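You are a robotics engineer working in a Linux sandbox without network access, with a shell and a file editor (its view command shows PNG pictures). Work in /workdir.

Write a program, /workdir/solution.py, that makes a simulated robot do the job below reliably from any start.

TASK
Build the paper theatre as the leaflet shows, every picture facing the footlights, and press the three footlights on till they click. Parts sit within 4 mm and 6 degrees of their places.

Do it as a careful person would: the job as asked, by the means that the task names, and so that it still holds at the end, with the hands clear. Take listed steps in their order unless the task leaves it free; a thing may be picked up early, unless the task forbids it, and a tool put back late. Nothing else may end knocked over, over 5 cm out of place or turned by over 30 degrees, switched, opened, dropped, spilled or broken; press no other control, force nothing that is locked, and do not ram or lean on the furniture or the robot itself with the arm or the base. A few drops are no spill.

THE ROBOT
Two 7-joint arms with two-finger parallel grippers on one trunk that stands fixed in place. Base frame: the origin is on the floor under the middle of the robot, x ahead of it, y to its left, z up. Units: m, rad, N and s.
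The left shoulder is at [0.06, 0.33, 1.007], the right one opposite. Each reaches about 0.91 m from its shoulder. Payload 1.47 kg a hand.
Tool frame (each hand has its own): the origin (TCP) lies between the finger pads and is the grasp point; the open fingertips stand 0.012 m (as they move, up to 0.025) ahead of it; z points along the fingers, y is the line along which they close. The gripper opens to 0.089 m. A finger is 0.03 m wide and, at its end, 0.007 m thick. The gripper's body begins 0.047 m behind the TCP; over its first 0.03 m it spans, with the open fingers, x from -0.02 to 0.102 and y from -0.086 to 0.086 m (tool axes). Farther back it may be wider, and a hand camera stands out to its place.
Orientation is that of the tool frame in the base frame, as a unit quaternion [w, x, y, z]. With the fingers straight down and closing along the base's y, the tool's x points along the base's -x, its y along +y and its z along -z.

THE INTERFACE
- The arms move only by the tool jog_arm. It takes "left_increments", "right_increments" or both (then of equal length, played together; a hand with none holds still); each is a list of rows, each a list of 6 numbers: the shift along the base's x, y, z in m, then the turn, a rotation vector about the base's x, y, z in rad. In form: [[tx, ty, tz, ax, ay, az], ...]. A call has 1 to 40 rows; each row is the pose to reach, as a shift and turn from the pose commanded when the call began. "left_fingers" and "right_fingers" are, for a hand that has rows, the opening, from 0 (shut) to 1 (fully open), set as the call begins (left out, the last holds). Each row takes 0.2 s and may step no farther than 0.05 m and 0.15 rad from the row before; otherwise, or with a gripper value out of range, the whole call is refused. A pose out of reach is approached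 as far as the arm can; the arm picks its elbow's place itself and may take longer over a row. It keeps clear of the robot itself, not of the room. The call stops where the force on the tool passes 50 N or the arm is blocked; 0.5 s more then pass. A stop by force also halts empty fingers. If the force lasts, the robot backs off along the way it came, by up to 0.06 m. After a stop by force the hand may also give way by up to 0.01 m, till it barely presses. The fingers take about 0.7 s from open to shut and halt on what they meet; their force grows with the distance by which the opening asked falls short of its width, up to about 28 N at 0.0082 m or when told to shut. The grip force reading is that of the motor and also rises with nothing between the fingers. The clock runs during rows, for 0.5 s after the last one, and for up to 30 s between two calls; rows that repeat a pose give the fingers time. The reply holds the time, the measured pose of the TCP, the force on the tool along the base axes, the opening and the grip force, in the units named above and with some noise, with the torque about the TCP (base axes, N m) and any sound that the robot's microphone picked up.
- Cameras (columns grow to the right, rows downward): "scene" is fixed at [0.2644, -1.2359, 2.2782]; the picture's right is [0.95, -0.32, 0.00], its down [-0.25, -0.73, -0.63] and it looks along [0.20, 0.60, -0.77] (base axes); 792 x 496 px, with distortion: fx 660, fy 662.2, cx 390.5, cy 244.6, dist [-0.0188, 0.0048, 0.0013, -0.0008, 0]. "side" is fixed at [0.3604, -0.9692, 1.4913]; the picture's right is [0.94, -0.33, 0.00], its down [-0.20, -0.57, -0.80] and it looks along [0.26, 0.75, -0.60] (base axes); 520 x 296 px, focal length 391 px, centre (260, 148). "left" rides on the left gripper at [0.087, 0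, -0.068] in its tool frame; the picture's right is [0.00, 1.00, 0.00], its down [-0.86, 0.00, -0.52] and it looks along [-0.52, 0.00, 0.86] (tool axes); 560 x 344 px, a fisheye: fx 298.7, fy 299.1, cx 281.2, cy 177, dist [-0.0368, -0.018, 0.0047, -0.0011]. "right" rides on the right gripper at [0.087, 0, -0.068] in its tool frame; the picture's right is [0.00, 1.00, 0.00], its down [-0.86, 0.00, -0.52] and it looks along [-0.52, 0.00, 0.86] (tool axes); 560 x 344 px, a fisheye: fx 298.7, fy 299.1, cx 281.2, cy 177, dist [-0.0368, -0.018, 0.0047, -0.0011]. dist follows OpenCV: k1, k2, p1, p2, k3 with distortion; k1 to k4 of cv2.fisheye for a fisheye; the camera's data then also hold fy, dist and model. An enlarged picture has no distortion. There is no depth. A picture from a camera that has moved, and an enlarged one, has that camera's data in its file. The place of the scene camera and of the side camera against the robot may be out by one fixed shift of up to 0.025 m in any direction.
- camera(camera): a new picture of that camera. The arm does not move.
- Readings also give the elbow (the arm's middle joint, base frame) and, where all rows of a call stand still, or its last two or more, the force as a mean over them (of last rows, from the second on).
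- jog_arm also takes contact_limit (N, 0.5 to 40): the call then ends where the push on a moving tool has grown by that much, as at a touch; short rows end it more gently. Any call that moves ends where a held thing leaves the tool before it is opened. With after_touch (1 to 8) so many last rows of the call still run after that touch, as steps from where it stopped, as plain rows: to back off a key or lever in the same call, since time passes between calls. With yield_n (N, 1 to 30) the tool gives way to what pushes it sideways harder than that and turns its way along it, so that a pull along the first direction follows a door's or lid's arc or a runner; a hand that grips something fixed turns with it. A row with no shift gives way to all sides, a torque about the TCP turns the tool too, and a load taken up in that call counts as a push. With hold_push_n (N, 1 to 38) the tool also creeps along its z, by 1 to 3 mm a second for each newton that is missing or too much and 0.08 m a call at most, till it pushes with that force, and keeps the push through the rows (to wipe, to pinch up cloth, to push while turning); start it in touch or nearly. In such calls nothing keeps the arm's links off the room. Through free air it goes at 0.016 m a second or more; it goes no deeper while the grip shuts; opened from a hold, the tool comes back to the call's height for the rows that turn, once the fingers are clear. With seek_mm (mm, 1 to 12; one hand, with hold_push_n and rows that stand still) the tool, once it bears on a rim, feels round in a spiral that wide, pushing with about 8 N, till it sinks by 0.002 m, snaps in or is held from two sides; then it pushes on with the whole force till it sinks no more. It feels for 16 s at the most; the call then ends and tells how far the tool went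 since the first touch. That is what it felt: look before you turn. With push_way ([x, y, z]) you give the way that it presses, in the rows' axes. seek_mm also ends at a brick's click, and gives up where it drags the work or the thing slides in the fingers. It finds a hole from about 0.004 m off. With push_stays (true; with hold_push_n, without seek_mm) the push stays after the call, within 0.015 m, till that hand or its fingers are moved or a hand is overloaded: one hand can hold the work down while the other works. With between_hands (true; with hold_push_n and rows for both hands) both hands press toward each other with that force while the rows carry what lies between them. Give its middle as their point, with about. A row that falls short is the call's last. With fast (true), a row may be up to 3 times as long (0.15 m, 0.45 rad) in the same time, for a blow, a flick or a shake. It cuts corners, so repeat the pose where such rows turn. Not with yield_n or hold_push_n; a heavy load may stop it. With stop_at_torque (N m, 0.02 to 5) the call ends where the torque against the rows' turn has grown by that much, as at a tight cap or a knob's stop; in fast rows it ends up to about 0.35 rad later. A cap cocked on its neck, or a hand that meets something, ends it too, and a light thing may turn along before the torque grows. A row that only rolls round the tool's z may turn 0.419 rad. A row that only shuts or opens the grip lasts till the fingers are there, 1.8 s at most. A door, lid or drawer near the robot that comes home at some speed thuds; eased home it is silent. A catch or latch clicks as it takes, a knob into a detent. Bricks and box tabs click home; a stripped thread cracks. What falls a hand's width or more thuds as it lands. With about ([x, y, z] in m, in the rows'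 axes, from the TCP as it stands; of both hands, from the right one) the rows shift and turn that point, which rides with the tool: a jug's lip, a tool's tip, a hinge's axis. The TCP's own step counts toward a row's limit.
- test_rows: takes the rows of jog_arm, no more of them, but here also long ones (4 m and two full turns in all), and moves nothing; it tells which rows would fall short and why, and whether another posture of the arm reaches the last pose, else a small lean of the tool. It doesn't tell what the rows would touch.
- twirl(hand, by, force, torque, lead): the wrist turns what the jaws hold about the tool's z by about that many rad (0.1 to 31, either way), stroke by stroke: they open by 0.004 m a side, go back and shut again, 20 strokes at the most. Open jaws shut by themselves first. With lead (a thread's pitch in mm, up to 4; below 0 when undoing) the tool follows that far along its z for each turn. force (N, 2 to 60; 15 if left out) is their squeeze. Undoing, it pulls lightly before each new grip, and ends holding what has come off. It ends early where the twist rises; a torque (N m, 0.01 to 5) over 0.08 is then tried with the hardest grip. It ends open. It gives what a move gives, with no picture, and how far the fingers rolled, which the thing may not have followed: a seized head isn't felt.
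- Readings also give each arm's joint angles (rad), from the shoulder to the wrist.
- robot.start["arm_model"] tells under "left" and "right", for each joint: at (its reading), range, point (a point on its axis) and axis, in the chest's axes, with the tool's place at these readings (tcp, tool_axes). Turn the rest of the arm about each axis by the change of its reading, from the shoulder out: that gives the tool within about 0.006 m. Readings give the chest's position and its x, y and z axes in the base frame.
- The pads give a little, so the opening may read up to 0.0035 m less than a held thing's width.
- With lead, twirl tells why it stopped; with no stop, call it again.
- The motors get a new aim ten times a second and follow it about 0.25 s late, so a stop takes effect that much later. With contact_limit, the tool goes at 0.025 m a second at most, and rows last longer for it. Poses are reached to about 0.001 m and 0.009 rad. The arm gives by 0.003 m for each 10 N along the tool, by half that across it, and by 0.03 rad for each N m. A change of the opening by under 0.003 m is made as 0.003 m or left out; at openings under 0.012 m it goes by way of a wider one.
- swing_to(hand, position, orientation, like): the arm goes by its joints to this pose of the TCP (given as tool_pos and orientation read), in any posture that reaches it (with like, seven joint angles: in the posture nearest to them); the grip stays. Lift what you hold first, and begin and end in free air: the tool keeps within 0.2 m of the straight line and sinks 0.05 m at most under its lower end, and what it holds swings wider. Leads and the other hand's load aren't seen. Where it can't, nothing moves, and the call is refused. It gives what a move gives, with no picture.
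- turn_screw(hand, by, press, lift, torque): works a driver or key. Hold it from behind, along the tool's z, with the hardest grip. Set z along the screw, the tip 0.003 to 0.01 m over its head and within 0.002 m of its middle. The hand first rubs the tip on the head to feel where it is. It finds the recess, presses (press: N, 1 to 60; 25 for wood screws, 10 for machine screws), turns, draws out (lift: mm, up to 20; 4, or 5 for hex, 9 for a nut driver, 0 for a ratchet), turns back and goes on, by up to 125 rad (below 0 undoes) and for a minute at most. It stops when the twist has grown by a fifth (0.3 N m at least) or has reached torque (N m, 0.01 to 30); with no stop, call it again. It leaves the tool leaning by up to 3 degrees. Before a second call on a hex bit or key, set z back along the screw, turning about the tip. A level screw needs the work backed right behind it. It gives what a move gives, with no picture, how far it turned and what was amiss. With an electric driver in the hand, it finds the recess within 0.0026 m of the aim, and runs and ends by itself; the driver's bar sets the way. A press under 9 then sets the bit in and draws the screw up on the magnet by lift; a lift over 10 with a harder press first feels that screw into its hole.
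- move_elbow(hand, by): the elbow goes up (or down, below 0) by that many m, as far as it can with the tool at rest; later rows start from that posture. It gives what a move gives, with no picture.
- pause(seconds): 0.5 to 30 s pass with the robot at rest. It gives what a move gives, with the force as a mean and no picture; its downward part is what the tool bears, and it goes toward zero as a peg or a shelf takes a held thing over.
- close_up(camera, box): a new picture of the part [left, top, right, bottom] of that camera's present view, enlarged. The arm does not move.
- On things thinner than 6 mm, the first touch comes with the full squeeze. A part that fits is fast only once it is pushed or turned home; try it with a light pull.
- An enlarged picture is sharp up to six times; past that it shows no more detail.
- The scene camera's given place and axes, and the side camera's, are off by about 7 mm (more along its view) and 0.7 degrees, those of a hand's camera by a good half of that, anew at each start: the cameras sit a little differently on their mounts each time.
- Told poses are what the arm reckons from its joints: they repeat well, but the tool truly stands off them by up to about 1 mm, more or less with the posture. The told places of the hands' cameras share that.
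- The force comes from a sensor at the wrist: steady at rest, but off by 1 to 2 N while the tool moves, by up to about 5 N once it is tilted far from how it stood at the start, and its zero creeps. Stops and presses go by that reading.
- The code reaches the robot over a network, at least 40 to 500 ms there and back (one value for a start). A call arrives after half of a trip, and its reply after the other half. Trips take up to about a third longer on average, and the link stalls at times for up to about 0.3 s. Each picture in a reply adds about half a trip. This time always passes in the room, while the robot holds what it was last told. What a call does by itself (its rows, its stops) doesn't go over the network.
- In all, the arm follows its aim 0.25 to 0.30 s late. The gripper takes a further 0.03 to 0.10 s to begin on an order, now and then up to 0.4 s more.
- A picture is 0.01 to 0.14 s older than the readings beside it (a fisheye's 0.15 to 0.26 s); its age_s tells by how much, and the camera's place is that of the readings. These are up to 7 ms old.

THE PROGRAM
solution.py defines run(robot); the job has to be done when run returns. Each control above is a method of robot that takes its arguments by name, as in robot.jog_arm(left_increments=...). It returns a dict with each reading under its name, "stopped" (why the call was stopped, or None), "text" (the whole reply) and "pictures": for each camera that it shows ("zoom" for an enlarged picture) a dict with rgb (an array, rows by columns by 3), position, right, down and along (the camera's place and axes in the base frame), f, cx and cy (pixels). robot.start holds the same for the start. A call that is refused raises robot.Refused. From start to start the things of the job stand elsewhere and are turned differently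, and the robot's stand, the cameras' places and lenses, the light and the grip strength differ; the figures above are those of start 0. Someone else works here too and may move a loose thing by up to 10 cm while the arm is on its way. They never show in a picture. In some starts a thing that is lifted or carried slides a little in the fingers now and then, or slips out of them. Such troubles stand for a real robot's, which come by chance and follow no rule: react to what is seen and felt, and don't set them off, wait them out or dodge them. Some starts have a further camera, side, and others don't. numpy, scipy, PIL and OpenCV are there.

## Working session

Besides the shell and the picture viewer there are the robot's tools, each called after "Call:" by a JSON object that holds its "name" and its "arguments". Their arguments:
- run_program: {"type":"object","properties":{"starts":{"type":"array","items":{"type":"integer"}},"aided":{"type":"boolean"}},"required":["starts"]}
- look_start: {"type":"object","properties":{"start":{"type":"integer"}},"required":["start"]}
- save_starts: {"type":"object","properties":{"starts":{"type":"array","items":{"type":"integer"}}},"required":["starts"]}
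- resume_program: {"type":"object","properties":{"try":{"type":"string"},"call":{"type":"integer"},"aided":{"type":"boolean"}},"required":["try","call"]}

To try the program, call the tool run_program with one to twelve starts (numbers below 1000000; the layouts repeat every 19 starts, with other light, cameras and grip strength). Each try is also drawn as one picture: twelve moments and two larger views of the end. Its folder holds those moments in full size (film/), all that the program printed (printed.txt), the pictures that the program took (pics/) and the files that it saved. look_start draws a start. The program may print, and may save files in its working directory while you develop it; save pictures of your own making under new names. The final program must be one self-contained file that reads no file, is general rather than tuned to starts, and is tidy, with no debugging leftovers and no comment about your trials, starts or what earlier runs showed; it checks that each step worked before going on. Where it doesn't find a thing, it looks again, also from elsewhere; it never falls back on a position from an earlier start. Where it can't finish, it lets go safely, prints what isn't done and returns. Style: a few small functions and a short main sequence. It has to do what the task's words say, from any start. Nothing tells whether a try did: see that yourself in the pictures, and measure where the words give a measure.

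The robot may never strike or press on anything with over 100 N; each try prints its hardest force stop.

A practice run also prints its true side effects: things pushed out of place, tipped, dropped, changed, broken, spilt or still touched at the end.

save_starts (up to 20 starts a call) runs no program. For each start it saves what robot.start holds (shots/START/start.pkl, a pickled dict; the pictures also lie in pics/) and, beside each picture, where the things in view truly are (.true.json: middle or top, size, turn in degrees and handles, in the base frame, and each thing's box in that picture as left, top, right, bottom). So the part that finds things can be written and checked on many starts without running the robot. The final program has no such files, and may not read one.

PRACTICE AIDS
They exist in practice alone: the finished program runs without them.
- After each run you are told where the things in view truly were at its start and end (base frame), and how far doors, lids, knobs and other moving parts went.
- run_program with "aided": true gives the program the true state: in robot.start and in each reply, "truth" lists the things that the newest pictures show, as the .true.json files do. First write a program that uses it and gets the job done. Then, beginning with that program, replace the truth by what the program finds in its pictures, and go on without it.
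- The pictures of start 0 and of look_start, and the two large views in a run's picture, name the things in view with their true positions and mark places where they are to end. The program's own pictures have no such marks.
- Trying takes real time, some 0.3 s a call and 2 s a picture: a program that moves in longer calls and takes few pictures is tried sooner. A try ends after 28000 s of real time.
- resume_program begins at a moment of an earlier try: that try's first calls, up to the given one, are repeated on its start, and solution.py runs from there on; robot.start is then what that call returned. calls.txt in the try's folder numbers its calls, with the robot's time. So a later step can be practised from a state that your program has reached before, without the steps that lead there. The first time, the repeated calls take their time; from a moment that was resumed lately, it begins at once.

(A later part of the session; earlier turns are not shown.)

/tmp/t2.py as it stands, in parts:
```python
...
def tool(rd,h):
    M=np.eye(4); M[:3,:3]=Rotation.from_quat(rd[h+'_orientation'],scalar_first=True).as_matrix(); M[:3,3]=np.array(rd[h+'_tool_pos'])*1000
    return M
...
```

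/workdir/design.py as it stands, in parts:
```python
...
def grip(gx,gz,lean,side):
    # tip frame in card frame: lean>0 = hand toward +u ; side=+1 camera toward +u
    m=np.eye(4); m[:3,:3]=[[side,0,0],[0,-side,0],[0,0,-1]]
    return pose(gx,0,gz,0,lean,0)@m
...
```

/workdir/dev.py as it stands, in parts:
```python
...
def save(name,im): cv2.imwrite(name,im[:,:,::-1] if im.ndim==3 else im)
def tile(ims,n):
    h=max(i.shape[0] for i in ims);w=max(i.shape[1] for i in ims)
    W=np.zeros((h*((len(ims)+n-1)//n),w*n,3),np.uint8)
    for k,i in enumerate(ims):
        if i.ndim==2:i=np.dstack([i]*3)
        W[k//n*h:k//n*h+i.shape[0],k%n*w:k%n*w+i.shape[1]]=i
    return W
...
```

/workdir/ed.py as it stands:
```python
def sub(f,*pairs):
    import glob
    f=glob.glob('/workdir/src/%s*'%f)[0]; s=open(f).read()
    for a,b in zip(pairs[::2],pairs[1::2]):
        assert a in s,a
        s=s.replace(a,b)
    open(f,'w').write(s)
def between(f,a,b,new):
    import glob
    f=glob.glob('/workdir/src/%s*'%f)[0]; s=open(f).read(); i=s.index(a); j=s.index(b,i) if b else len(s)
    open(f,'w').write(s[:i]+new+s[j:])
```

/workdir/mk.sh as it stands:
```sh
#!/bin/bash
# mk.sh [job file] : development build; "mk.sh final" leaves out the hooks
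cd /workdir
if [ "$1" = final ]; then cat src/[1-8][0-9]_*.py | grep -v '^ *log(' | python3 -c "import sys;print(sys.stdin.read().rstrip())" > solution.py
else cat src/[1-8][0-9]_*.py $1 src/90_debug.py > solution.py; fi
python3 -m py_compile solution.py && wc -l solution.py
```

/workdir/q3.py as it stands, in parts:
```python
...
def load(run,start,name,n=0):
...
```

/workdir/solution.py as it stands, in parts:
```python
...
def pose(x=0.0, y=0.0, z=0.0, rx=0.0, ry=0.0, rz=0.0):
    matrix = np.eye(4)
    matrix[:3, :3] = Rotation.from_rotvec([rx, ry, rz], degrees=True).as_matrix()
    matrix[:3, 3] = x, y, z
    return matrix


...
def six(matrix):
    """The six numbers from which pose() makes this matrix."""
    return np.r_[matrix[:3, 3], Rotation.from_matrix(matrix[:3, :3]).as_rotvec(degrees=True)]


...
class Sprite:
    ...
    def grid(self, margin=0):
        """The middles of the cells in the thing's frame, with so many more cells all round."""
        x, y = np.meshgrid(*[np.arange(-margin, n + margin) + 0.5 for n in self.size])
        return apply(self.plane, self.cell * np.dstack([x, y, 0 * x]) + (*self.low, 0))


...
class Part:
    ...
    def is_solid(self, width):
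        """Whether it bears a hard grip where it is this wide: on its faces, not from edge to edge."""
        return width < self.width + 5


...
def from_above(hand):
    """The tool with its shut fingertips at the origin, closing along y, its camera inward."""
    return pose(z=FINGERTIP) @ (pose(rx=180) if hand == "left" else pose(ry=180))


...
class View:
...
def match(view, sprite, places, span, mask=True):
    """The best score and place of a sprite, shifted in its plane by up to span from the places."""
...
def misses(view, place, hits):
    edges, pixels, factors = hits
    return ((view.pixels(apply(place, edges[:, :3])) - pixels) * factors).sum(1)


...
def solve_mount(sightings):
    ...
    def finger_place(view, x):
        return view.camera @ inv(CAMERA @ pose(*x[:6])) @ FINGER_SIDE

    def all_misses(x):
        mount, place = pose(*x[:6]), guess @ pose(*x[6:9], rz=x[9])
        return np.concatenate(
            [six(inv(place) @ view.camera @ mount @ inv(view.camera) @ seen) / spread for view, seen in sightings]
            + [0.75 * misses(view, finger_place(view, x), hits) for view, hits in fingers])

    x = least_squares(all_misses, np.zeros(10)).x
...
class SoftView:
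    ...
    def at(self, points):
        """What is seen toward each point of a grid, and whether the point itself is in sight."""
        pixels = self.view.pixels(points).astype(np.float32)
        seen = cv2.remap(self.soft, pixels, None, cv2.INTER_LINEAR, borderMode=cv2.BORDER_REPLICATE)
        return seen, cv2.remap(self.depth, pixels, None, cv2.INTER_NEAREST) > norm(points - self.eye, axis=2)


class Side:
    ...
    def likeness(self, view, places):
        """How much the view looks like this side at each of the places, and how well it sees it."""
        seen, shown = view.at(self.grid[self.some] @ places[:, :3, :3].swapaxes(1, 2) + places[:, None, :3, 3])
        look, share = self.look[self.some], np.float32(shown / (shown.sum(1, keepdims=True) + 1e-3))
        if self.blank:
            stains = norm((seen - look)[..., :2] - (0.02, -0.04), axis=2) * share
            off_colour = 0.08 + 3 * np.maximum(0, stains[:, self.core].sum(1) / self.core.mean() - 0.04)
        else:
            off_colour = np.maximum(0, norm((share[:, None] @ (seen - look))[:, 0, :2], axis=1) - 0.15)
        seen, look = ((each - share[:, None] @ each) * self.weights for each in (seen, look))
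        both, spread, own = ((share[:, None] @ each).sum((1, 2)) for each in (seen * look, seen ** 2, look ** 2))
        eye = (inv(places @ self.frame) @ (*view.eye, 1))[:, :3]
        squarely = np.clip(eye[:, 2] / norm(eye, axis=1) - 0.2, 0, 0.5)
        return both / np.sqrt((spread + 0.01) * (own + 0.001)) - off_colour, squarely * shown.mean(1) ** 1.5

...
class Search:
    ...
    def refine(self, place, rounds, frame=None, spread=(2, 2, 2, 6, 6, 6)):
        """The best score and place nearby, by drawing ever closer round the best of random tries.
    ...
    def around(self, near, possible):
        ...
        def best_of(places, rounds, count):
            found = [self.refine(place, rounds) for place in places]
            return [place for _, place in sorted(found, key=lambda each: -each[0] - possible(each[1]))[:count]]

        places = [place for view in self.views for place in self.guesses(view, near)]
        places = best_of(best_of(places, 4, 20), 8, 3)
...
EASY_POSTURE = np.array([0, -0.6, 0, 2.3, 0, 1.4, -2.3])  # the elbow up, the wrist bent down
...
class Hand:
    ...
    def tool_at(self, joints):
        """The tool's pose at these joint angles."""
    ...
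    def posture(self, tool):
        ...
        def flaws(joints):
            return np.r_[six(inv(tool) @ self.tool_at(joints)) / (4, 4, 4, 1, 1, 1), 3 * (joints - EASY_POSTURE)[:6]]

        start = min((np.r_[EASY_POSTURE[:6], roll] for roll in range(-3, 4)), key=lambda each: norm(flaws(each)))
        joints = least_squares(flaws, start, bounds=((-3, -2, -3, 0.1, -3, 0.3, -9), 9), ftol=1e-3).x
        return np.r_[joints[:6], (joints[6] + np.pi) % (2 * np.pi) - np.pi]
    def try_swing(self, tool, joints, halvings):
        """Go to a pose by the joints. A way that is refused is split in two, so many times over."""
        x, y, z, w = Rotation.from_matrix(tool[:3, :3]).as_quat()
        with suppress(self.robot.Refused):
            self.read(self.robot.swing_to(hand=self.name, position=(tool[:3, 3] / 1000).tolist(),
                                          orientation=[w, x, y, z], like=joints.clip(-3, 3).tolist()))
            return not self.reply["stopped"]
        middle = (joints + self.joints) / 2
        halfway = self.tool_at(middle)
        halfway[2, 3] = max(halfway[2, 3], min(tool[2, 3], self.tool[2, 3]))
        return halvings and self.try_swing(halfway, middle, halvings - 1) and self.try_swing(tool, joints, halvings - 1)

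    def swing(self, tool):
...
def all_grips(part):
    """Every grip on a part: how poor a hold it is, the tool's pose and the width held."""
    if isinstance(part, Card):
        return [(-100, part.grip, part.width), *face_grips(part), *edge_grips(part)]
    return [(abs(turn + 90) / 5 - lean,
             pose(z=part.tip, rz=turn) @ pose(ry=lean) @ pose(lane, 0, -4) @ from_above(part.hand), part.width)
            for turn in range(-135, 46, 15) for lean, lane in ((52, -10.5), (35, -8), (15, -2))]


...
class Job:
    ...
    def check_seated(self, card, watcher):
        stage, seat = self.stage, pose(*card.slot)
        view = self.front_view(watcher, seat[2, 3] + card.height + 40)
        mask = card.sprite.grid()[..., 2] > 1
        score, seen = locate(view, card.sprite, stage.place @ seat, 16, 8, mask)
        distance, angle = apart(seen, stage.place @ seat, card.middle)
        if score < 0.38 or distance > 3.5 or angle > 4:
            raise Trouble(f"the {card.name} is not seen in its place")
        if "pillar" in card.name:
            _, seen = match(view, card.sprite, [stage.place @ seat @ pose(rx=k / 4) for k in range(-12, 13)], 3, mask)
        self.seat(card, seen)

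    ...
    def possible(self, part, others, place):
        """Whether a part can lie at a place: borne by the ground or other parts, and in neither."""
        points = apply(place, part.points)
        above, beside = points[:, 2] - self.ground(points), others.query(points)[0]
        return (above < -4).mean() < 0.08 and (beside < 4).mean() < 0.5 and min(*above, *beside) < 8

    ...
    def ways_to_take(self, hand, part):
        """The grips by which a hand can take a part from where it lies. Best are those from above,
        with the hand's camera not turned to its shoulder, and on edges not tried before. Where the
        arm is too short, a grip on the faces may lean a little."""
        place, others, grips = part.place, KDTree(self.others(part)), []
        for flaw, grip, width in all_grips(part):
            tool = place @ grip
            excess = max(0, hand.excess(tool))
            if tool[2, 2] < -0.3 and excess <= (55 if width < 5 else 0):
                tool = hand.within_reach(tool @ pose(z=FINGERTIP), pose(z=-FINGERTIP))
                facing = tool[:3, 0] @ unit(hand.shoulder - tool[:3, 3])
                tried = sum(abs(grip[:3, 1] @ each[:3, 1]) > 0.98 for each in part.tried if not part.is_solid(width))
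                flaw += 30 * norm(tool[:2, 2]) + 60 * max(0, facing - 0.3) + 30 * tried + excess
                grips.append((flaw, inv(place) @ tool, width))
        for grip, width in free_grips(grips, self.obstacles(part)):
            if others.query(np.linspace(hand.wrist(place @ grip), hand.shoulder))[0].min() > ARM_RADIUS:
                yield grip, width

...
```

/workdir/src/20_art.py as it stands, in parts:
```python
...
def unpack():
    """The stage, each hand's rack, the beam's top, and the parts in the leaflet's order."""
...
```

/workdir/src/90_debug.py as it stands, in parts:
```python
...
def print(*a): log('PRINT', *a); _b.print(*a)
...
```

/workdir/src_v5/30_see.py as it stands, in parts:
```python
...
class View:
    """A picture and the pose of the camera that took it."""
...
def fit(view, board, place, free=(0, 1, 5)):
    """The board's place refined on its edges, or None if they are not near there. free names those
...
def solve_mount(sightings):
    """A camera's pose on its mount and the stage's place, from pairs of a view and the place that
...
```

```bash
cd /workdir && python3 - <<'E'
from ed import *
sub('30','''        return np.concatenate(
            [six(inv(place) @ view.camera @ mount @ inv(view.camera) @ seen) / spread for view, seen in sightings]
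            + [0.75 * misses(view, finger_place(view, x), hits) for view, hits in fingers])
''','''        places = [view.camera @ mount @ inv(view.camera) @ seen for view, seen in sightings]
        return np.concatenate([six(inv(place) @ each) / spread for each in places]
                              + [0.75 * misses(view, finger_place(view, x), hits) for view, hits in fingers])
''')
sub('35','''        seen, shown = view.at(self.grid[self.some] @ places[:, :3, :3].swapaxes(1, 2) + places[:, None, :3, 3])
''','''        points = self.grid[self.some] @ places[:, :3, :3].swapaxes(1, 2) + places[:, None, :3, 3]
        seen, shown = view.at(points)
''','''        both, spread, own = ((share[:, None] @ each).sum((1, 2)) for each in (seen * look, seen ** 2, look ** 2))
''','''        products = seen * look, seen ** 2, look ** 2
        both, spread, own = ((share[:, None] @ each).sum((1, 2)) for each in products)
''','''            found = [self.refine(place, rounds) for place in places]
            return [place for _, place in sorted(found, key=lambda each: -each[0] - possible(each[1]))[:count]]
''','''            found = [self.refine(place, rounds) for place in places]
            found.sort(key=lambda each: -each[0] - possible(each[1]))
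            return [place for _, place in found[:count]]
''')
sub('40','''            return np.r_[six(inv(tool) @ self.tool_at(joints)) / (4, 4, 4, 1, 1, 1), 3 * (joints - EASY_POSTURE)[:6]]

        start = min((np.r_[EASY_POSTURE[:6], roll] for roll in range(-3, 4)), key=lambda each: norm(flaws(each)))
''','''            miss = six(inv(tool) @ self.tool_at(joints))
            return np.r_[miss / (4, 4, 4, 1, 1, 1), 3 * (joints - EASY_POSTURE)[:6]]

        rolled = [np.r_[EASY_POSTURE[:6], roll] for roll in range(-3, 4)]
        start = min(rolled, key=lambda each: norm(flaws(each)))
''','''        return halvings and self.try_swing(halfway, middle, halvings - 1) and self.try_swing(tool, joints, halvings - 1)
''','''        legs = (halfway, middle), (tool, joints)
        return halvings > 0 and all(self.try_swing(*leg, halvings - 1) for leg in legs)
''')
sub('45','''    return [(abs(turn + 90) / 5 - lean,
             pose(z=part.tip, rz=turn) @ pose(ry=lean) @ pose(lane, 0, -4) @ from_above(part.hand), part.width)
''','''    tool = pose(z=-4) @ from_above(part.hand)
    return [(abs(turn + 90) / 5 - lean, pose(z=part.tip, rz=turn) @ pose(ry=lean) @ pose(lane) @ tool, part.width)
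''')
sub('45','''    return [(abs(turn + 90) / 5 - lean, pose(z=part.tip, rz=turn) @ pose(ry=lean) @ pose(lane) @ tool, part.width)
''','''    return [(abs(turn + 90) / 5 - lean,
             pose(z=part.tip, rz=turn) @ pose(ry=lean) @ pose(lane) @ tool, part.width)
''')
sub('60','''            _, seen = match(view, card.sprite, [stage.place @ seat @ pose(rx=k / 4) for k in range(-12, 13)], 3, mask)
''','''            leaning = [stage.place @ seat @ pose(rx=k / 4) for k in range(-12, 13)]
            _, seen = match(view, card.sprite, leaning, 3, mask)
''')
sub('70','''                tried = sum(abs(grip[:3, 1] @ each[:3, 1]) > 0.98 for each in part.tried if not part.is_solid(width))
                flaw += 30 * norm(tool[:2, 2]) + 60 * max(0, facing - 0.3) + 30 * tried + excess
''','''                flaw += 30 * norm(tool[:2, 2]) + 60 * max(0, facing - 0.3) + excess
                if not part.is_solid(width):
                    flaw += 30 * sum(abs(grip[:3, 1] @ each[:3, 1]) > 0.98 for each in part.tried)
''')
E
./mk.sh final; python3 lint.py; awk 'length>110' solution.py; cp solution.py final_a.py
```

```text
1663 solution.py
unused top []
long unpack 35
long swivel 28
attrs set, never read set()
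```

Call:
{"name": "run_program", "arguments": {"starts": [100,101,102,103,104,105,106,107,108,109]}}

```text
start 100: the program ran to its end; ended at 975 s after 477 calls; force stops 0; side effects: none; picture: runs/057_start100/film.png
truly, at the start (base frame, m): theatre stage middle [0.652, -0.066, 0.758], turned -6.0 degrees; night sky backdrop middle [0.768, 0.185, 0.814], turned -90.0 degrees; pine cut-out middle [0.71, 0.26, 0.81], turned -90.0 degrees; pine cut-out middle [0.77, -0.445, 0.81], turned -90.0 degrees; cottage cut-out middle [0.645, -0.295, 0.782], turned -90.0 degrees; left oak cut-out middle [0.772, -0.377, 0.809], turned -90.0 degrees; right oak cut-out middle [0.708, 0.113, 0.809], turned -90.0 degrees; deer cut-out middle [0.645, 0.186, 0.785], turned -90.0 degrees; fern cut-out middle [0.645, 0.26, 0.77], turned -90.0 degrees; fern cut-out middle [0.645, -0.435, 0.77], turned -90.0 degrees; fox cut-out middle [0.645, 0.11, 0.774], turned -90.0 degrees; toadstool cut-out middle [0.645, -0.365, 0.769], turned -90.0 degrees; hare cut-out middle [0.59, 0.26, 0.773], turned -90.0 degrees; left curtain pillar middle [0.708, 0.183, 0.819], turned -90.0 degrees; right curtain pillar middle [0.772, -0.292, 0.819], turned -90.0 degrees; star crest middle [0.59, 0.155, 0.768], turned -90.0 degrees
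truly, at the end (base frame, m): theatre stage middle [0.588, -0.093, 0.758], turned -87.0 degrees; night sky backdrop middle [0.659, -0.089, 0.825], turned -87.0 degrees; pine cut-out middle [0.627, -0.031, 0.821], turned -87.0 degrees; pine cut-out middle [0.633, -0.15, 0.821], turned -87.0 degrees; cottage cut-out middle [0.63, -0.085, 0.793], turned -87.0 degrees; left oak cut-out middle [0.6, -0.022, 0.82], turned -87.0 degrees; right oak cut-out middle [0.608, -0.161, 0.82], turned -87.0 degrees; deer cut-out middle [0.605, -0.117, 0.796], turned -87.0 degrees; fern cut-out middle [0.575, -0.033, 0.781], turned -87.0 degrees; fern cut-out middle [0.581, -0.153, 0.781], turned -87.0 degrees; fox cut-out middle [0.578, -0.079, 0.785], turned -87.0 degrees; toadstool cut-out middle [0.55, -0.056, 0.78], turned -87.0 degrees; hare cut-out middle [0.554, -0.125, 0.784], turned -86.0 degrees; left curtain pillar middle [0.548, -0.008, 0.83], turned -87.0 degrees; right curtain pillar middle [0.557, -0.18, 0.83], turned -87.0 degrees; star crest middle [0.553, -0.094, 0.923], turned -87.0 degrees
The theatre is built and its footlights are on.

start 101: the program ran to its end; ended at 1521 s after 743 calls; force stops 0; side effects: none; picture: runs/057_start101/film.png
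truly, at the start (base frame, m): theatre stage middle [0.68, 0.003, 0.758], turned 164.0 degrees; night sky backdrop middle [0.772, 0.279, 0.814], turned -89.0 degrees; pine cut-out middle [0.713, 0.354, 0.81], turned -89.0 degrees; pine cut-out middle [0.771, -0.364, 0.81], turned -94.0 degrees; cottage cut-out middle [0.657, -0.205, 0.782], turned -94.0 degrees; left oak cut-out middle [0.778, -0.296, 0.809], turned -94.0 degrees; right oak cut-out middle [0.713, 0.206, 0.809], turned -89.0 degrees; deer cut-out middle [0.649, 0.278, 0.785], turned -89.0 degrees; fern cut-out middle [0.648, 0.353, 0.77], turned -89.0 degrees; fern cut-out middle [0.647, -0.345, 0.77], turned -94.0 degrees; fox cut-out middle [0.65, 0.203, 0.774], turned -89.0 degrees; toadstool cut-out middle [0.652, -0.275, 0.769], turned -94.0 degrees; hare cut-out middle [0.593, 0.352, 0.773], turned -89.0 degrees; left curtain pillar middle [0.712, 0.276, 0.819], turned -89.0 degrees; right curtain pillar middle [0.784, -0.212, 0.819], turned -94.0 degrees; star crest middle [0.594, 0.247, 0.768], turned -89.0 degrees
truly, at the end (base frame, m): theatre stage middle [0.593, 0.0, 0.758], turned -93.0 degrees; night sky backdrop middle [0.661, -0.003, 0.825], turned -93.0 degrees; pine cut-out middle [0.637, 0.058, 0.821], turned -93.0 degrees; pine cut-out middle [0.631, -0.062, 0.821], turned -93.0 degrees; cottage cut-out middle [0.634, 0.003, 0.793], turned -93.0 degrees; left oak cut-out middle [0.612, 0.07, 0.82], turned -93.0 degrees; right oak cut-out middle [0.605, -0.07, 0.82], turned -93.0 degrees; deer cut-out middle [0.607, -0.026, 0.796], turned -93.0 degrees; fern cut-out middle [0.585, 0.061, 0.781], turned -93.0 degrees; fern cut-out middle [0.579, -0.059, 0.781], turned -93.0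 degrees; fox cut-out middle [0.583, 0.015, 0.785], turned -93.0 degrees; toadstool cut-out middle [0.559, 0.04, 0.78], turned -93.0 degrees; hare cut-out middle [0.555, -0.028, 0.784], turned -92.0 degrees; left curtain pillar middle [0.561, 0.088, 0.83], turned -93.0 degrees; right curtain pillar middle [0.552, -0.085, 0.83], turned -93.0 degrees; star crest middle [0.557, 0.003, 0.923], turned -93.0 degrees
Trouble with the cottage: stopped in row 1 (right hand): the held thing left the tool; the commanded pose is now the measured one
Trouble with the cottage: stopped in row 4 (right hand): the held thing left the tool; the commanded pose is now the measured one
Trouble with the beam: stopped in row 5 (right hand): the held thing left the tool; the commanded pose is now the measured one
Trouble with the beam: stopped in row 7 (right hand): the held thing left the tool; the commanded pose is now the measured one
The theatre is built and its footlights are on.

start 102: the program ran to its end; ended at 970 s after 504 calls; force stops 0; side effects: none; picture: runs/057_start102/film.png
truly, at the start (base frame, m): theatre stage middle [0.66, -0.004, 0.758], turned -173.0 degrees; night sky backdrop middle [0.787, 0.241, 0.814], turned -88.0 degrees; pine cut-out middle [0.726, 0.314, 0.81], turned -88.0 degrees; pine cut-out middle [0.771, -0.37, 0.81], turned -88.0 degrees; cottage cut-out middle [0.641, -0.224, 0.782], turned -88.0 degrees; left oak cut-out middle [0.77, -0.302, 0.809], turned -88.0 degrees; right oak cut-out middle [0.73, 0.166, 0.809], turned -88.0 degrees; deer cut-out middle [0.664, 0.237, 0.785], turned -88.0 degrees; fern cut-out middle [0.661, 0.311, 0.77], turned -88.0 degrees; fern cut-out middle [0.645, -0.364, 0.77],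 turned -88.0 degrees; fox cut-out middle [0.667, 0.161, 0.774], turned -88.0 degrees; toadstool cut-out middle [0.643, -0.294, 0.769], turned -88.0 degrees; hare cut-out middle [0.606, 0.309, 0.773], turned -88.0 degrees; left curtain pillar middle [0.727, 0.236, 0.819], turned -88.0 degrees; right curtain pillar middle [0.768, -0.218, 0.819], turned -88.0 degrees; star crest middle [0.61, 0.204, 0.768], turned -88.0 degrees
truly, at the end (base frame, m): theatre stage middle [0.594, -0.026, 0.758], turned -90.0 degrees; night sky backdrop middle [0.665, -0.025, 0.825], turned -90.0 degrees; pine cut-out middle [0.636, 0.035, 0.821], turned -90.0 degrees; pine cut-out middle [0.636, -0.086, 0.821], turned -90.0 degrees; cottage cut-out middle [0.635, -0.02, 0.793], turned -90.0 degrees; left oak cut-out middle [0.61, 0.044, 0.82], turned -90.0 degrees; right oak cut-out middle [0.61, -0.095, 0.82], turned -90.0 degrees; deer cut-out middle [0.609, -0.051, 0.796], turned -90.0 degrees; fern cut-out middle [0.583, 0.035, 0.781], turned -90.0 degrees; fern cut-out middle [0.583, -0.086, 0.781], turned -90.0 degrees; fox cut-out middle [0.584, -0.012, 0.785], turned -90.0 degrees; toadstool cut-out middle [0.557, 0.012, 0.78], turned -90.0 degrees; hare cut-out middle [0.558, -0.056, 0.784], turned -90.0 degrees; left curtain pillar middle [0.557, 0.061, 0.83], turned -90.0 degrees; right curtain pillar middle [0.558, -0.112, 0.83], turned -90.0 degrees; star crest middle [0.558, -0.024, 0.923], turned -90.0 degrees
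The theatre is built and its footlights are on.

start 103: the program ran to its end; ended at 114 s after 49 calls; force stops 0; side effects: none; picture: runs/057_start103/film.png
truly, at the start (base frame, m): theatre stage middle [0.551, -0.098, 0.758], turned -93.0 degrees; night sky backdrop middle [0.668, 0.185, 0.814], turned -90.0 degrees; pine cut-out middle [0.61, 0.26, 0.81], turned -90.0 degrees; pine cut-out middle [0.67, -0.445, 0.81], turned -90.0 degrees; cottage cut-out middle [0.545, -0.295, 0.782], turned -90.0 degrees; left oak cut-out middle [0.672, -0.377, 0.809], turned -90.0 degrees; right oak cut-out middle [0.608, 0.113, 0.809], turned -90.0 degrees; deer cut-out middle [0.545, 0.186, 0.785], turned -90.0 degrees; fern cut-out middle [0.545, 0.26, 0.77], turned -90.0 degrees; fern cut-out middle [0.545, -0.435, 0.77], turned -90.0 degrees; fox cut-out middle [0.545, 0.11, 0.774], turned -90.0 degrees; toadstool cut-out middle [0.545, -0.365, 0.769], turned -90.0 degrees; hare cut-out middle [0.49, 0.26, 0.773], turned -90.0 degrees; left curtain pillar middle [0.608, 0.183, 0.819], turned -90.0 degrees; right curtain pillar middle [0.672, -0.292, 0.819], turned -90.0 degrees; star crest middle [0.49, 0.155, 0.768], turned -90.0 degrees
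truly, at the end (base frame, m): theatre stage middle [0.551, -0.098, 0.758], turned -93.0 degrees; night sky backdrop middle [0.668, 0.185, 0.814], turned -90.0 degrees; pine cut-out middle [0.61, 0.26, 0.81], turned -90.0 degrees; pine cut-out middle [0.67, -0.445, 0.81], turned -90.0 degrees; cottage cut-out middle [0.545, -0.295, 0.782], turned -90.0 degrees; left oak cut-out middle [0.672, -0.377, 0.809], turned -90.0 degrees; right oak cut-out middle [0.608, 0.113, 0.809], turned -90.0 degrees; deer cut-out middle [0.545, 0.186, 0.785], turned -90.0 degrees; fern cut-out middle [0.545, 0.26, 0.77], turned -90.0 degrees; fern cut-out middle [0.545, -0.435, 0.77], turned -90.0 degrees; fox cut-out middle [0.545, 0.11, 0.774], turned -90.0 degrees; toadstool cut-out middle [0.545, -0.365, 0.769], turned -90.0 degrees; hare cut-out middle [0.49, 0.26, 0.773], turned -90.0 degrees; left curtain pillar middle [0.608, 0.183, 0.819], turned -90.0 degrees; right curtain pillar middle [0.672, -0.292, 0.819], turned -90.0 degrees; star crest middle [0.49, 0.155, 0.768], turned -90.0 degrees
Gave up: the stage was not found. Not put in: backdrop, cottage, left pine, right pine, deer, right oak, left oak, fox, left fern, right fern, toadstool, hare, left pillar, right pillar, beam, crest, left footlight, middle footlight, right footlight.

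start 104: the program ran to its end; ended at 863 s after 506 calls; force stops 0; side effects: none; picture: runs/057_start104/film.png
truly, at the start (base frame, m): theatre stage middle [0.672, -0.048, 0.758], turned -86.0 degrees; night sky backdrop middle [0.773, 0.226, 0.814], turned -93.0 degrees; pine cut-out middle [0.719, 0.304, 0.81], turned -93.0 degrees; pine cut-out middle [0.783, -0.392, 0.81], turned -80.0 degrees; cottage cut-out middle [0.634, -0.266, 0.782], turned -80.0 degrees; left oak cut-out middle [0.773, -0.325, 0.809], turned -80.0 degrees; right oak cut-out middle [0.71, 0.156, 0.809], turned -93.0 degrees; deer cut-out middle [0.65, 0.233, 0.785], turned -93.0 degrees; fern cut-out middle [0.654, 0.307, 0.77], turned -93.0 degrees; fern cut-out middle [0.658, -0.404, 0.77], turned -80.0 degrees; fox cut-out middle [0.646, 0.157, 0.774], turned -93.0 degrees; toadstool cut-out middle [0.646, -0.335, 0.769], turned -80.0 degrees; hare cut-out middle [0.599, 0.31, 0.773], turned -93.0 degrees; left curtain pillar middle [0.713, 0.227, 0.819], turned -93.0 degrees; right curtain pillar middle [0.758, -0.241, 0.819], turned -80.0 degrees; star crest middle [0.594, 0.205, 0.768], turned -93.0 degrees
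truly, at the end (base frame, m): theatre stage middle [0.599, -0.057, 0.758], turned -92.0 degrees; night sky backdrop middle [0.667, -0.059, 0.825], turned -92.0 degrees; pine cut-out middle [0.643, 0.002, 0.821], turned -91.0 degrees; pine cut-out middle [0.64, -0.118, 0.821], turned -92.0 degrees; cottage cut-out middle [0.641, -0.053, 0.793], turned -92.0 degrees; left oak cut-out middle [0.617, 0.012, 0.82], turned -92.0 degrees; right oak cut-out middle [0.613, -0.127, 0.82], turned -92.0 degrees; deer cut-out middle [0.614, -0.083, 0.796], turned -92.0 degrees; fern cut-out middle [0.591, 0.004, 0.781], turned -92.0 degrees; fern cut-out middle [0.587, -0.117, 0.781], turned -92.0 degrees; fox cut-out middle [0.59, -0.043, 0.785], turned -91.0 degrees; toadstool cut-out middle [0.564, -0.018, 0.78], turned -92.0 degrees; hare cut-out middle [0.562, -0.086, 0.784], turned -92.0 degrees; left curtain pillar middle [0.565, 0.031, 0.83], turned -92.0 degrees; right curtain pillar middle [0.561, -0.142, 0.83], turned -92.0 degrees; star crest middle [0.563, -0.057, 0.923], turned -92.0 degrees
Trouble with the right fern: stopped in row 5 (right hand): the held thing left the tool; the commanded pose is now the measured one
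The theatre is built and its footlights are on.

start 105: the program ran to its end; ended at 937 s after 511 calls; force stops 0; side effects: none; picture: runs/057_start105/film.png
truly, at the start (base frame, m): theatre stage middle [0.62, -0.203, 0.758], turned -3.0 degrees; night sky backdrop middle [0.718, 0.085, 0.814], turned -90.0 degrees; pine cut-out middle [0.66, 0.16, 0.81], turned -90.0 degrees; pine cut-out middle [0.716, -0.573, 0.81], turned -99.0 degrees; cottage cut-out middle [0.615, -0.407, 0.782], turned -99.0 degrees; left oak cut-out middle [0.728, -0.507, 0.809], turned -99.0 degrees; right oak cut-out middle [0.658, 0.013, 0.809], turned -90.0 degrees; deer cut-out middle [0.595, 0.086, 0.785], turned -90.0 degrees; fern cut-out middle [0.595, 0.16, 0.77], turned -90.0 degrees; fern cut-out middle [0.594, -0.545, 0.77], turned -99.0 degrees; fox cut-out middle [0.595, 0.01, 0.774], turned -90.0 degrees; toadstool cut-out middle [0.604, -0.476, 0.769], turned -99.0 degrees; hare cut-out middle [0.54, 0.16, 0.773], turned -90.0 degrees; left curtain pillar middle [0.658, 0.083, 0.819], turned -90.0 degrees; right curtain pillar middle [0.741, -0.423, 0.819], turned -99.0 degrees; star crest middle [0.54, 0.055, 0.768], turned -90.0 degrees
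truly, at the end (base frame, m): theatre stage middle [0.548, -0.192, 0.758], turned -87.0 degrees; night sky backdrop middle [0.616, -0.189, 0.825], turned -87.0 degrees; pine cut-out middle [0.587, -0.13, 0.821], turned -87.0 degrees; pine cut-out middle [0.593, -0.25, 0.821], turned -87.0 degrees; cottage cut-out middle [0.589, -0.185, 0.793], turned -87.0 degrees; left oak cut-out middle [0.56, -0.121, 0.82], turned -87.0 degrees; right oak cut-out middle [0.567, -0.26, 0.82], turned -87.0 degrees; deer cut-out middle [0.565, -0.217, 0.796], turned -87.0 degrees; fern cut-out middle [0.535, -0.132, 0.781], turned -87.0 degrees; fern cut-out middle [0.541, -0.252, 0.781], turned -87.0 degrees; fox cut-out middle [0.537, -0.179, 0.785], turned -87.0 degrees; toadstool cut-out middle [0.51, -0.156, 0.78], turned -87.0 degrees; hare cut-out middle [0.514, -0.224, 0.784], turned -87.0 degrees; left curtain pillar middle [0.508, -0.107, 0.83], turned -87.0 degrees; right curtain pillar middle [0.516, -0.28, 0.83], turned -87.0 degrees; star crest middle [0.513, -0.194, 0.923], turned -87.0 degrees
The theatre is built and its footlights are on.

start 106: the program ran to its end; ended at 1250 s after 564 calls; force stops 0; side effects: none; picture: runs/057_start106/film.png
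truly, at the start (base frame, m): theatre stage middle [0.619, -0.046, 0.758], turned -94.0 degrees; night sky backdrop middle [0.726, 0.226, 0.814], turned -94.0 degrees; pine cut-out middle [0.673, 0.305, 0.81], turned -94.0 degrees; pine cut-out middle [0.725, -0.399, 0.81], turned -92.0 degrees; cottage cut-out middle [0.606, -0.244, 0.782], turned -92.0 degrees; left oak cut-out middle [0.729, -0.331, 0.809], turned -92.0 degrees; right oak cut-out middle [0.661, 0.158, 0.809], turned -94.0 degrees; deer cut-out middle [0.603, 0.235, 0.785], turned -94.0 degrees; fern cut-out middle [0.608, 0.309, 0.77], turned -94.0 degrees; fern cut-out middle [0.6, -0.384, 0.77], turned -92.0 degrees; fox cut-out middle [0.598, 0.16, 0.774], turned -94.0 degrees; toadstool cut-out middle [0.603, -0.314, 0.769], turned -92.0 degrees; hare cut-out middle [0.554, 0.313, 0.773], turned -94.0 degrees; left curtain pillar middle [0.666, 0.228, 0.819], turned -94.0 degrees; right curtain pillar middle [0.733, -0.246, 0.819], turned -92.0 degrees; star crest middle [0.546, 0.209, 0.768], turned -94.0 degrees
truly, at the end (base frame, m): theatre stage middle [0.546, -0.046, 0.758], turned -91.0 degrees; night sky backdrop middle [0.614, -0.046, 0.825], turned -91.0 degrees; pine cut-out middle [0.588, 0.014, 0.821], turned -91.0 degrees; pine cut-out middle [0.588, -0.106, 0.821], turned -91.0 degrees; cottage cut-out middle [0.588, -0.041, 0.793], turned -90.0 degrees; left oak cut-out middle [0.563, 0.023, 0.82], turned -91.0 degrees; right oak cut-out middle [0.561, -0.115, 0.82], turned -91.0 degrees; deer cut-out middle [0.562, -0.071, 0.796], turned -91.0 degrees; fern cut-out middle [0.537, 0.015, 0.781], turned -90.0 degrees; fern cut-out middle [0.536, -0.106, 0.781], turned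 -90.0 degrees; fox cut-out middle [0.536, -0.032, 0.785], turned -91.0 degrees; toadstool cut-out middle [0.511, -0.007, 0.78], turned -91.0 degrees; hare cut-out middle [0.51, -0.076, 0.784], turned -91.0 degrees; left curtain pillar middle [0.511, 0.041, 0.83], turned -90.0 degrees; right curtain pillar middle [0.509, -0.132, 0.83], turned -90.0 degrees; star crest middle [0.51, -0.046, 0.923], turned -90.0 degrees
Trouble with the hare: stopped in row 5 (left hand): the held thing left the tool; the commanded pose is now the measured one
The theatre is built and its footlights are on.

start 107: the program ran to its end; ended at 936 s after 501 calls; force stops 0; side effects: none; picture: runs/057_start107/film.png
truly, at the start (base frame, m): theatre stage middle [0.656, -0.086, 0.758], turned 164.0 degrees; night sky backdrop middle [0.768, 0.185, 0.814], turned -90.0 degrees; pine cut-out middle [0.71, 0.26, 0.81], turned -90.0 degrees; pine cut-out middle [0.773, -0.432, 0.81], turned -90.0 degrees; cottage cut-out middle [0.648, -0.282, 0.782], turned -90.0 degrees; left oak cut-out middle [0.775, -0.365, 0.809], turned -90.0 degrees; right oak cut-out middle [0.708, 0.113, 0.809], turned -90.0 degrees; deer cut-out middle [0.645, 0.186, 0.785], turned -90.0 degrees; fern cut-out middle [0.645, 0.26, 0.77], turned -90.0 degrees; fern cut-out middle [0.648, -0.422, 0.77], turned -90.0 degrees; fox cut-out middle [0.645, 0.11, 0.774], turned -90.0 degrees; toadstool cut-out middle [0.648, -0.352, 0.769], turned -90.0 degrees; hare cut-out middle [0.59, 0.26, 0.773], turned -90.0 degrees; left curtain pillar middle [0.708, 0.183, 0.819], turned -90.0 degrees; right curtain pillar middle [0.775, -0.28, 0.819], turned -90.0 degrees; star crest middle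 [0.59, 0.155, 0.768], turned -90.0 degrees
truly, at the end (base frame, m): theatre stage middle [0.59, -0.091, 0.758], turned -93.0 degrees; night sky backdrop middle [0.658, -0.095, 0.825], turned -93.0 degrees; pine cut-out middle [0.635, -0.033, 0.821], turned -93.0 degrees; pine cut-out middle [0.629, -0.153, 0.821], turned -93.0 degrees; cottage cut-out middle [0.632, -0.088, 0.793], turned -93.0 degrees; left oak cut-out middle [0.61, -0.022, 0.82], turned -93.0 degrees; right oak cut-out middle [0.603, -0.161, 0.82], turned -93.0 degrees; deer cut-out middle [0.605, -0.117, 0.796], turned -93.0 degrees; fern cut-out middle [0.583, -0.031, 0.781], turned -93.0 degrees; fern cut-out middle [0.577, -0.151, 0.781], turned -93.0 degrees; fox cut-out middle [0.581, -0.077, 0.785], turned -93.0 degrees; toadstool cut-out middle [0.556, -0.052, 0.78], turned -93.0 degrees; hare cut-out middle [0.553, -0.12, 0.784], turned -93.0 degrees; left curtain pillar middle [0.558, -0.003, 0.83], turned -93.0 degrees; right curtain pillar middle [0.55, -0.176, 0.83], turned -93.0 degrees; star crest middle [0.554, -0.089, 0.923], turned -93.0 degrees
The theatre is built and its footlights are on.

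start 108: the program ran to its end; ended at 1080 s after 539 calls; force stops 0; side effects: none; picture: runs/057_start108/film.png
truly, at the start (base frame, m): theatre stage middle [0.603, -0.222, 0.758], turned 9.0 degrees; night sky backdrop middle [0.718, 0.085, 0.814], turned -90.0 degrees; pine cut-out middle [0.66, 0.16, 0.81], turned -90.0 degrees; pine cut-out middle [0.731, -0.549, 0.81], turned -86.0 degrees; cottage cut-out middle [0.597, -0.408, 0.782], turned -86.0 degrees; left oak cut-out middle [0.728, -0.482, 0.809], turned -86.0 degrees; right oak cut-out middle [0.658, 0.013, 0.809], turned -90.0 degrees; deer cut-out middle [0.595, 0.086, 0.785], turned -90.0 degrees; fern cut-out middle [0.595, 0.16, 0.77], turned -90.0 degrees; fern cut-out middle [0.606, -0.547, 0.77], turned -86.0 degrees; fox cut-out middle [0.595, 0.01, 0.774], turned -90.0 degrees; toadstool cut-out middle [0.601, -0.478, 0.769], turned -86.0 degrees; hare cut-out middle [0.54, 0.16, 0.773], turned -90.0 degrees; left curtain pillar middle [0.658, 0.083, 0.819], turned -90.0 degrees; right curtain pillar middle [0.723, -0.397, 0.819], turned -86.0 degrees; star crest middle [0.54, 0.055, 0.768], turned -90.0 degrees
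truly, at the end (base frame, m): theatre stage middle [0.542, -0.195, 0.758], turned -90.0 degrees; night sky backdrop middle [0.61, -0.195, 0.825], turned -90.0 degrees; pine cut-out middle [0.584, -0.134, 0.821], turned -90.0 degrees; pine cut-out middle [0.584, -0.254, 0.821], turned -90.0 degrees; cottage cut-out middle [0.584, -0.189, 0.793], turned -90.0 degrees; left oak cut-out middle [0.558, -0.124, 0.82], turned -90.0 degrees; right oak cut-out middle [0.558, -0.264, 0.82], turned -90.0 degrees; deer cut-out middle [0.558, -0.22, 0.796], turned -90.0 degrees; fern cut-out middle [0.532, -0.134, 0.781], turned -90.0 degrees; fern cut-out middle [0.532, -0.255, 0.781], turned -90.0 degrees; fox cut-out middle [0.532, -0.181, 0.785], turned -90.0 degrees; toadstool cut-out middle [0.506, -0.156, 0.78], turned -90.0 degrees; hare cut-out middle [0.506, -0.225, 0.784], turned -90.0 degrees; left curtain pillar middle [0.506, -0.108, 0.83], turned -90.0 degrees; right curtain pillar middle [0.506, -0.281, 0.83], turned -90.0 degrees; star crest middle [0.506, -0.195, 0.923], turned -90.0 degrees
Trouble with the hare: stopped in row 4 (left hand): the held thing left the tool; the commanded pose is now the measured one
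The theatre is built and its footlights are on.

start 109: the program ran to its end; ended at 856 s after 481 calls; force stops 0; side effects: none; picture: runs/057_start109/film.png
truly, at the start (base frame, m): theatre stage middle [0.619, -0.091, 0.758], turned -97.0 degrees; night sky backdrop middle [0.718, 0.185, 0.814], turned -90.0 degrees; pine cut-out middle [0.66, 0.26, 0.81], turned -90.0 degrees; pine cut-out middle [0.733, -0.457, 0.81], turned -91.0 degrees; cottage cut-out middle [0.61, -0.305, 0.782], turned -91.0 degrees; left oak cut-out middle [0.736, -0.389, 0.809], turned -91.0 degrees; right oak cut-out middle [0.658, 0.113, 0.809], turned -90.0 degrees; deer cut-out middle [0.595, 0.186, 0.785], turned -90.0 degrees; fern cut-out middle [0.595, 0.26, 0.77], turned -90.0 degrees; fern cut-out middle [0.608, -0.445, 0.77], turned -91.0 degrees; fox cut-out middle [0.595, 0.11, 0.774], turned -90.0 degrees; toadstool cut-out middle [0.609, -0.375, 0.769], turned -91.0 degrees; hare cut-out middle [0.54, 0.26, 0.773], turned -90.0 degrees; left curtain pillar middle [0.658, 0.183, 0.819], turned -90.0 degrees; right curtain pillar middle [0.738, -0.304, 0.819], turned -91.0 degrees; star crest middle [0.54, 0.155, 0.768], turned -90.0 degrees
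truly, at the end (base frame, m): theatre stage middle [0.547, -0.1, 0.758], turned -93.0 degrees; night sky backdrop middle [0.615, -0.103, 0.825], turned -93.0 degrees; pine cut-out middle [0.592, -0.042, 0.821], turned -93.0 degrees; pine cut-out middle [0.586, -0.162, 0.821], turned -93.0 degrees; cottage cut-out middle [0.589, -0.097, 0.793], turned -93.0 degrees; left oak cut-out middle [0.567, -0.031, 0.82], turned -93.0 degrees; right oak cut-out middle [0.56, -0.17, 0.82], turned -93.0 degrees; deer cut-out middle [0.562, -0.126, 0.796], turned -93.0 degrees; fern cut-out middle [0.54, -0.04, 0.781], turned -93.0 degrees; fern cut-out middle [0.534, -0.159, 0.781], turned -93.0 degrees; fox cut-out middle [0.538, -0.086, 0.785], turned -93.0 degrees; toadstool cut-out middle [0.513, -0.06, 0.78], turned -93.0 degrees; hare cut-out middle [0.51, -0.128, 0.784], turned -93.0 degrees; left curtain pillar middle [0.515, -0.012, 0.83], turned -93.0 degrees; right curtain pillar middle [0.507, -0.184, 0.83], turned -93.0 degrees; star crest middle [0.512, -0.099, 0.923], turned -93.0 degrees
The theatre is built and its footlights are on.
```

```bash
cd /workdir; ls runs/057_start103/pics | grep png | tr '\n' ' '; cut -c1-110 runs/057_start103/calls.txt | head -14; python3 - <<'E'
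from dev import *
fs=sorted(glob.glob('runs/057_start103/pics/*.png'))
fs=[f for f in fs if '000_' not in f]
ims=[cv2.imread(f)[:,:,::-1] for f in fs]
ims=[cv2.resize(i,None,fx=0.55,fy=0.55,interpolation=cv2.INTER_AREA) for i in ims]
save('v/a.png',tile(ims,5))
E
cat runs/057_start103/pics/$(ls runs/057_start103/pics | grep json | tail -1) | tr -d ' \n' | cut -c1-500
```

```text
000_left.png 000_right.png 000_scene.png 000_side.png 005_right.png 009_zoom.png 013_zoom.png 017_zoom.png 020_right.png 024_zoom.png 028_zoom.png 032_zoom.png 035_right.png 039_zoom.png 043_zoom.png 047_zoom.png 049_right.png 053_zoom.png 057_zoom.png 061_zoom.png 1 3.3 s swing_to
2 5.2 s swing_to
3 9.4 s jog_arm
4 9.8 s camera
5 14.0 s jog_arm
6 15.3 s pause
7 15.7 s close_up
8 20.3 s jog_arm
9 21.7 s pause
10 22.0 s close_up
11 26.7 s jog_arm
12 28.1 s pause
13 28.4 s close_up
14 33.1 s jog_arm
{"position":[0.6142,-0.0687,1.114],"right":[0.3405,-0.9403,0.0005],"down":[-0.9257,-0.3352,0.1756],"along":[-0.1649,-0.0603,-0.9845],"f":399.8,"cx":281.4,"cy":295.3,"age_s":0.245}
```

View /workdir/v/a.png

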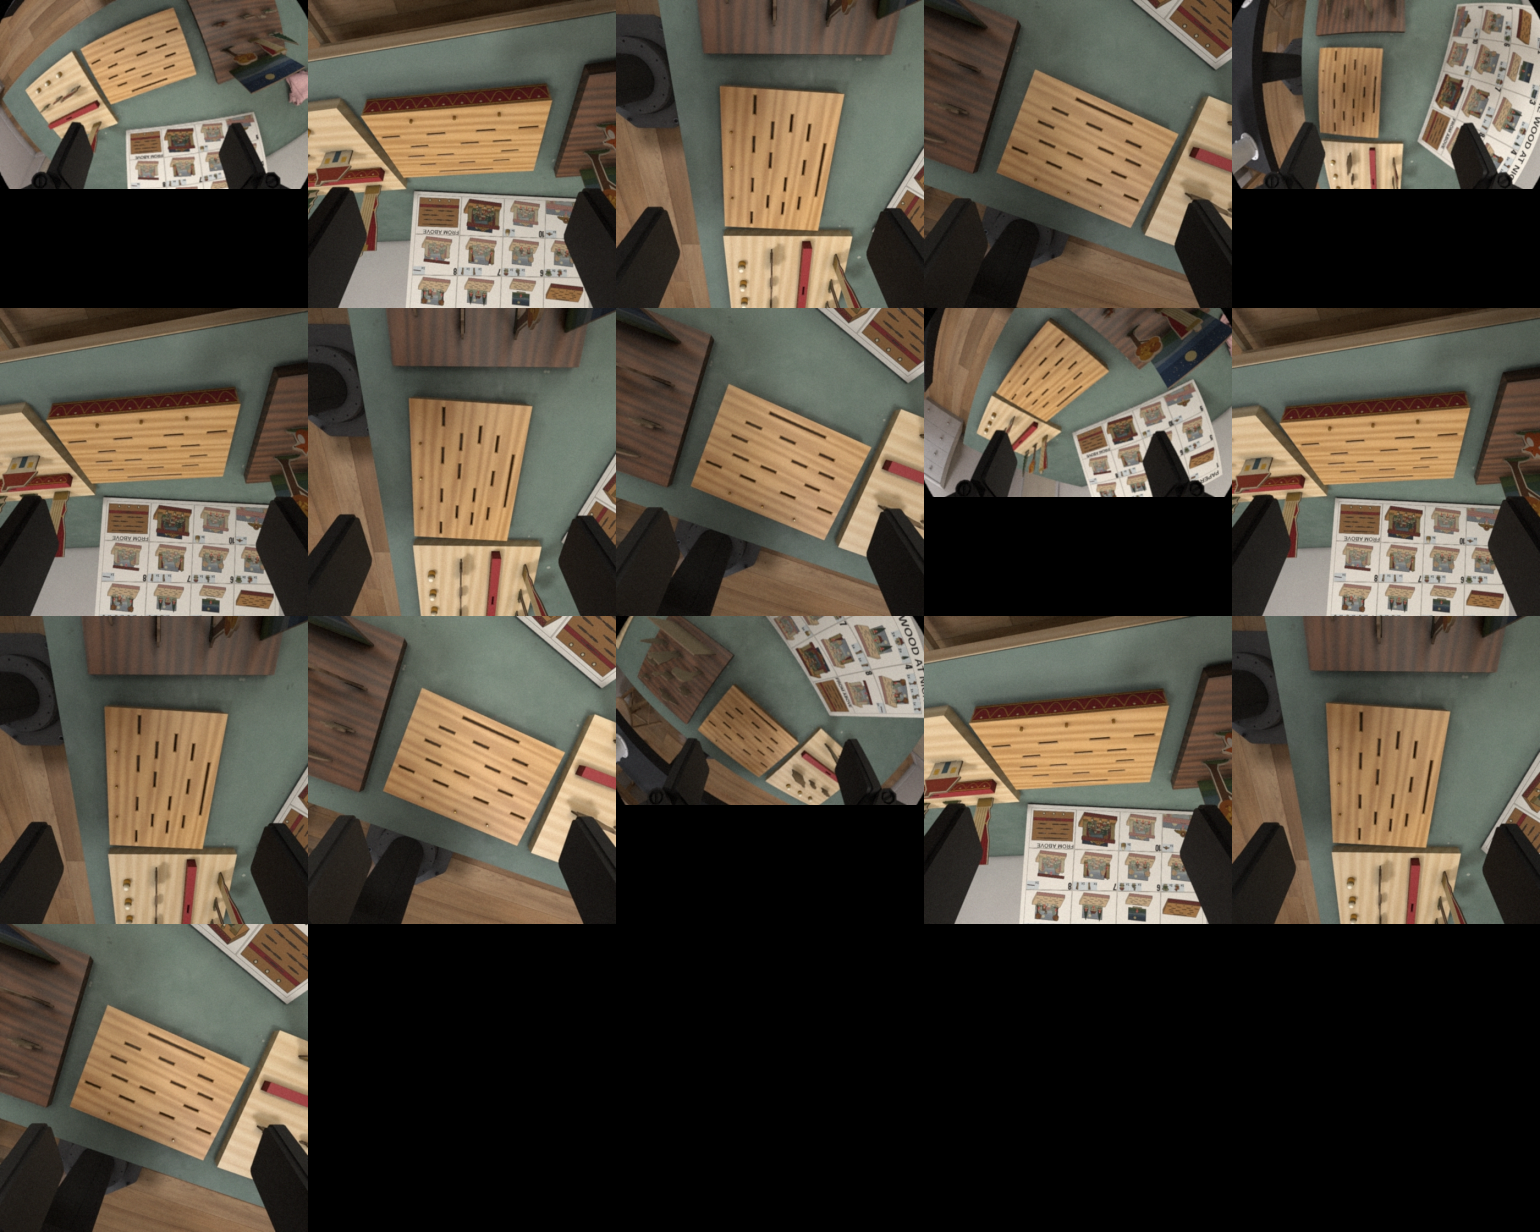

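```bash
cd /workdir && python3 - <<'E'
from cases import *
stage=unpack()[0]
guess=pose(551,-98,770,rz=-93); sg=[]
for n in (9,13,17,24,28,32):
    p=load(f'runs/057_start103/pics/{n:03d}_zoom.png'); cam=np.eye(4); cam[:3,:3]=Rotation.from_matrix(np.c_[p['right'],p['down'],p['along']]).as_matrix(); cam[:3,3]=p['position']*1000
    v=View(p,cam)
    s,pl=match(v,stage.sprite,[guess@pose(z=z,rz=t) for z in range(-24,25,8) for t in (-3,0,3)],60)
    f=fit(v,stage,pl,range(6)); print(n,round(s,2),six(pl).round(1),None if f is None else six(f).round(1)); sg.append((v,f))
m,pl=solve_mount(sg[:3]); print(six(m).round(2),six(pl).round(1))
for v,seen in sg: print(six(inv(pl)@v.camera@m@inv(v.camera)@seen).round(1))
import re
M={}
for f in glob.glob('runs/0[3-5]*/log.txt'):
    for l in open(f):
        if l.startswith('MOUNT'): M[f.split('start')[1],l.split()[1]]=eval(re.findall(r'\[.*?\]',l)[0])
a=np.array(list(M.values())); print(len(a),a.std(0).round(2),np.abs(a).max(0))
E
```

```text
9 0.64 [539.3 -91.4 770.   -0.   -0.  -93. ] [ 5.351e+02 -9.310e+01  7.732e+02  1.000e-01  2.000e-01 -9.330e+01]
13 0.8 [551.6 -86.  778.   -0.   -0.  -93. ] [ 5.514e+02 -8.520e+01  7.806e+02  1.000e-01  0.000e+00 -9.340e+01]
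17 0.82 [557.1 -95.3 778.   -0.   -0.  -93. ] [ 5.588e+02 -9.500e+01  7.832e+02  1.000e-01 -2.000e-01 -9.340e+01]
24 0.64 [539.3 -91.4 770.   -0.   -0.  -93. ] [ 5.352e+02 -9.280e+01  7.733e+02  1.000e-01  2.000e-01 -9.320e+01]
28 0.8 [551.6 -86.  778.   -0.   -0.  -93. ] [ 5.514e+02 -8.490e+01  7.806e+02  2.000e-01 -0.000e+00 -9.340e+01]
32 0.8 [557.1 -95.3 778.   -0.   -0.  -93. ] [ 5.590e+02 -9.500e+01  7.832e+02  1.000e-01 -2.000e-01 -9.340e+01]
[-1.3   5.28 14.85 -0.12  0.02 -0.31] [550.3 -96.8 769.6  -0.   -0.  -93.1]
[ 0.1 -0.   0.   0.  -0.   0. ]
[ 0.  -0.1  0.  -0.  -0.  -0. ]
[-0.1  0.1 -0.   0.1 -0.1  0. ]
[-0.1  0.   0.2  0.  -0.   0. ]
[-0.2 -0.1  0.1  0.  -0.  -0. ]
[-0.2  0.3  0.   0.1 -0.  -0. ]
38 [2.72 2.58 4.63 0.22 0.17 0.25] [6.42 4.88 9.08 0.53 0.45 0.54]
```

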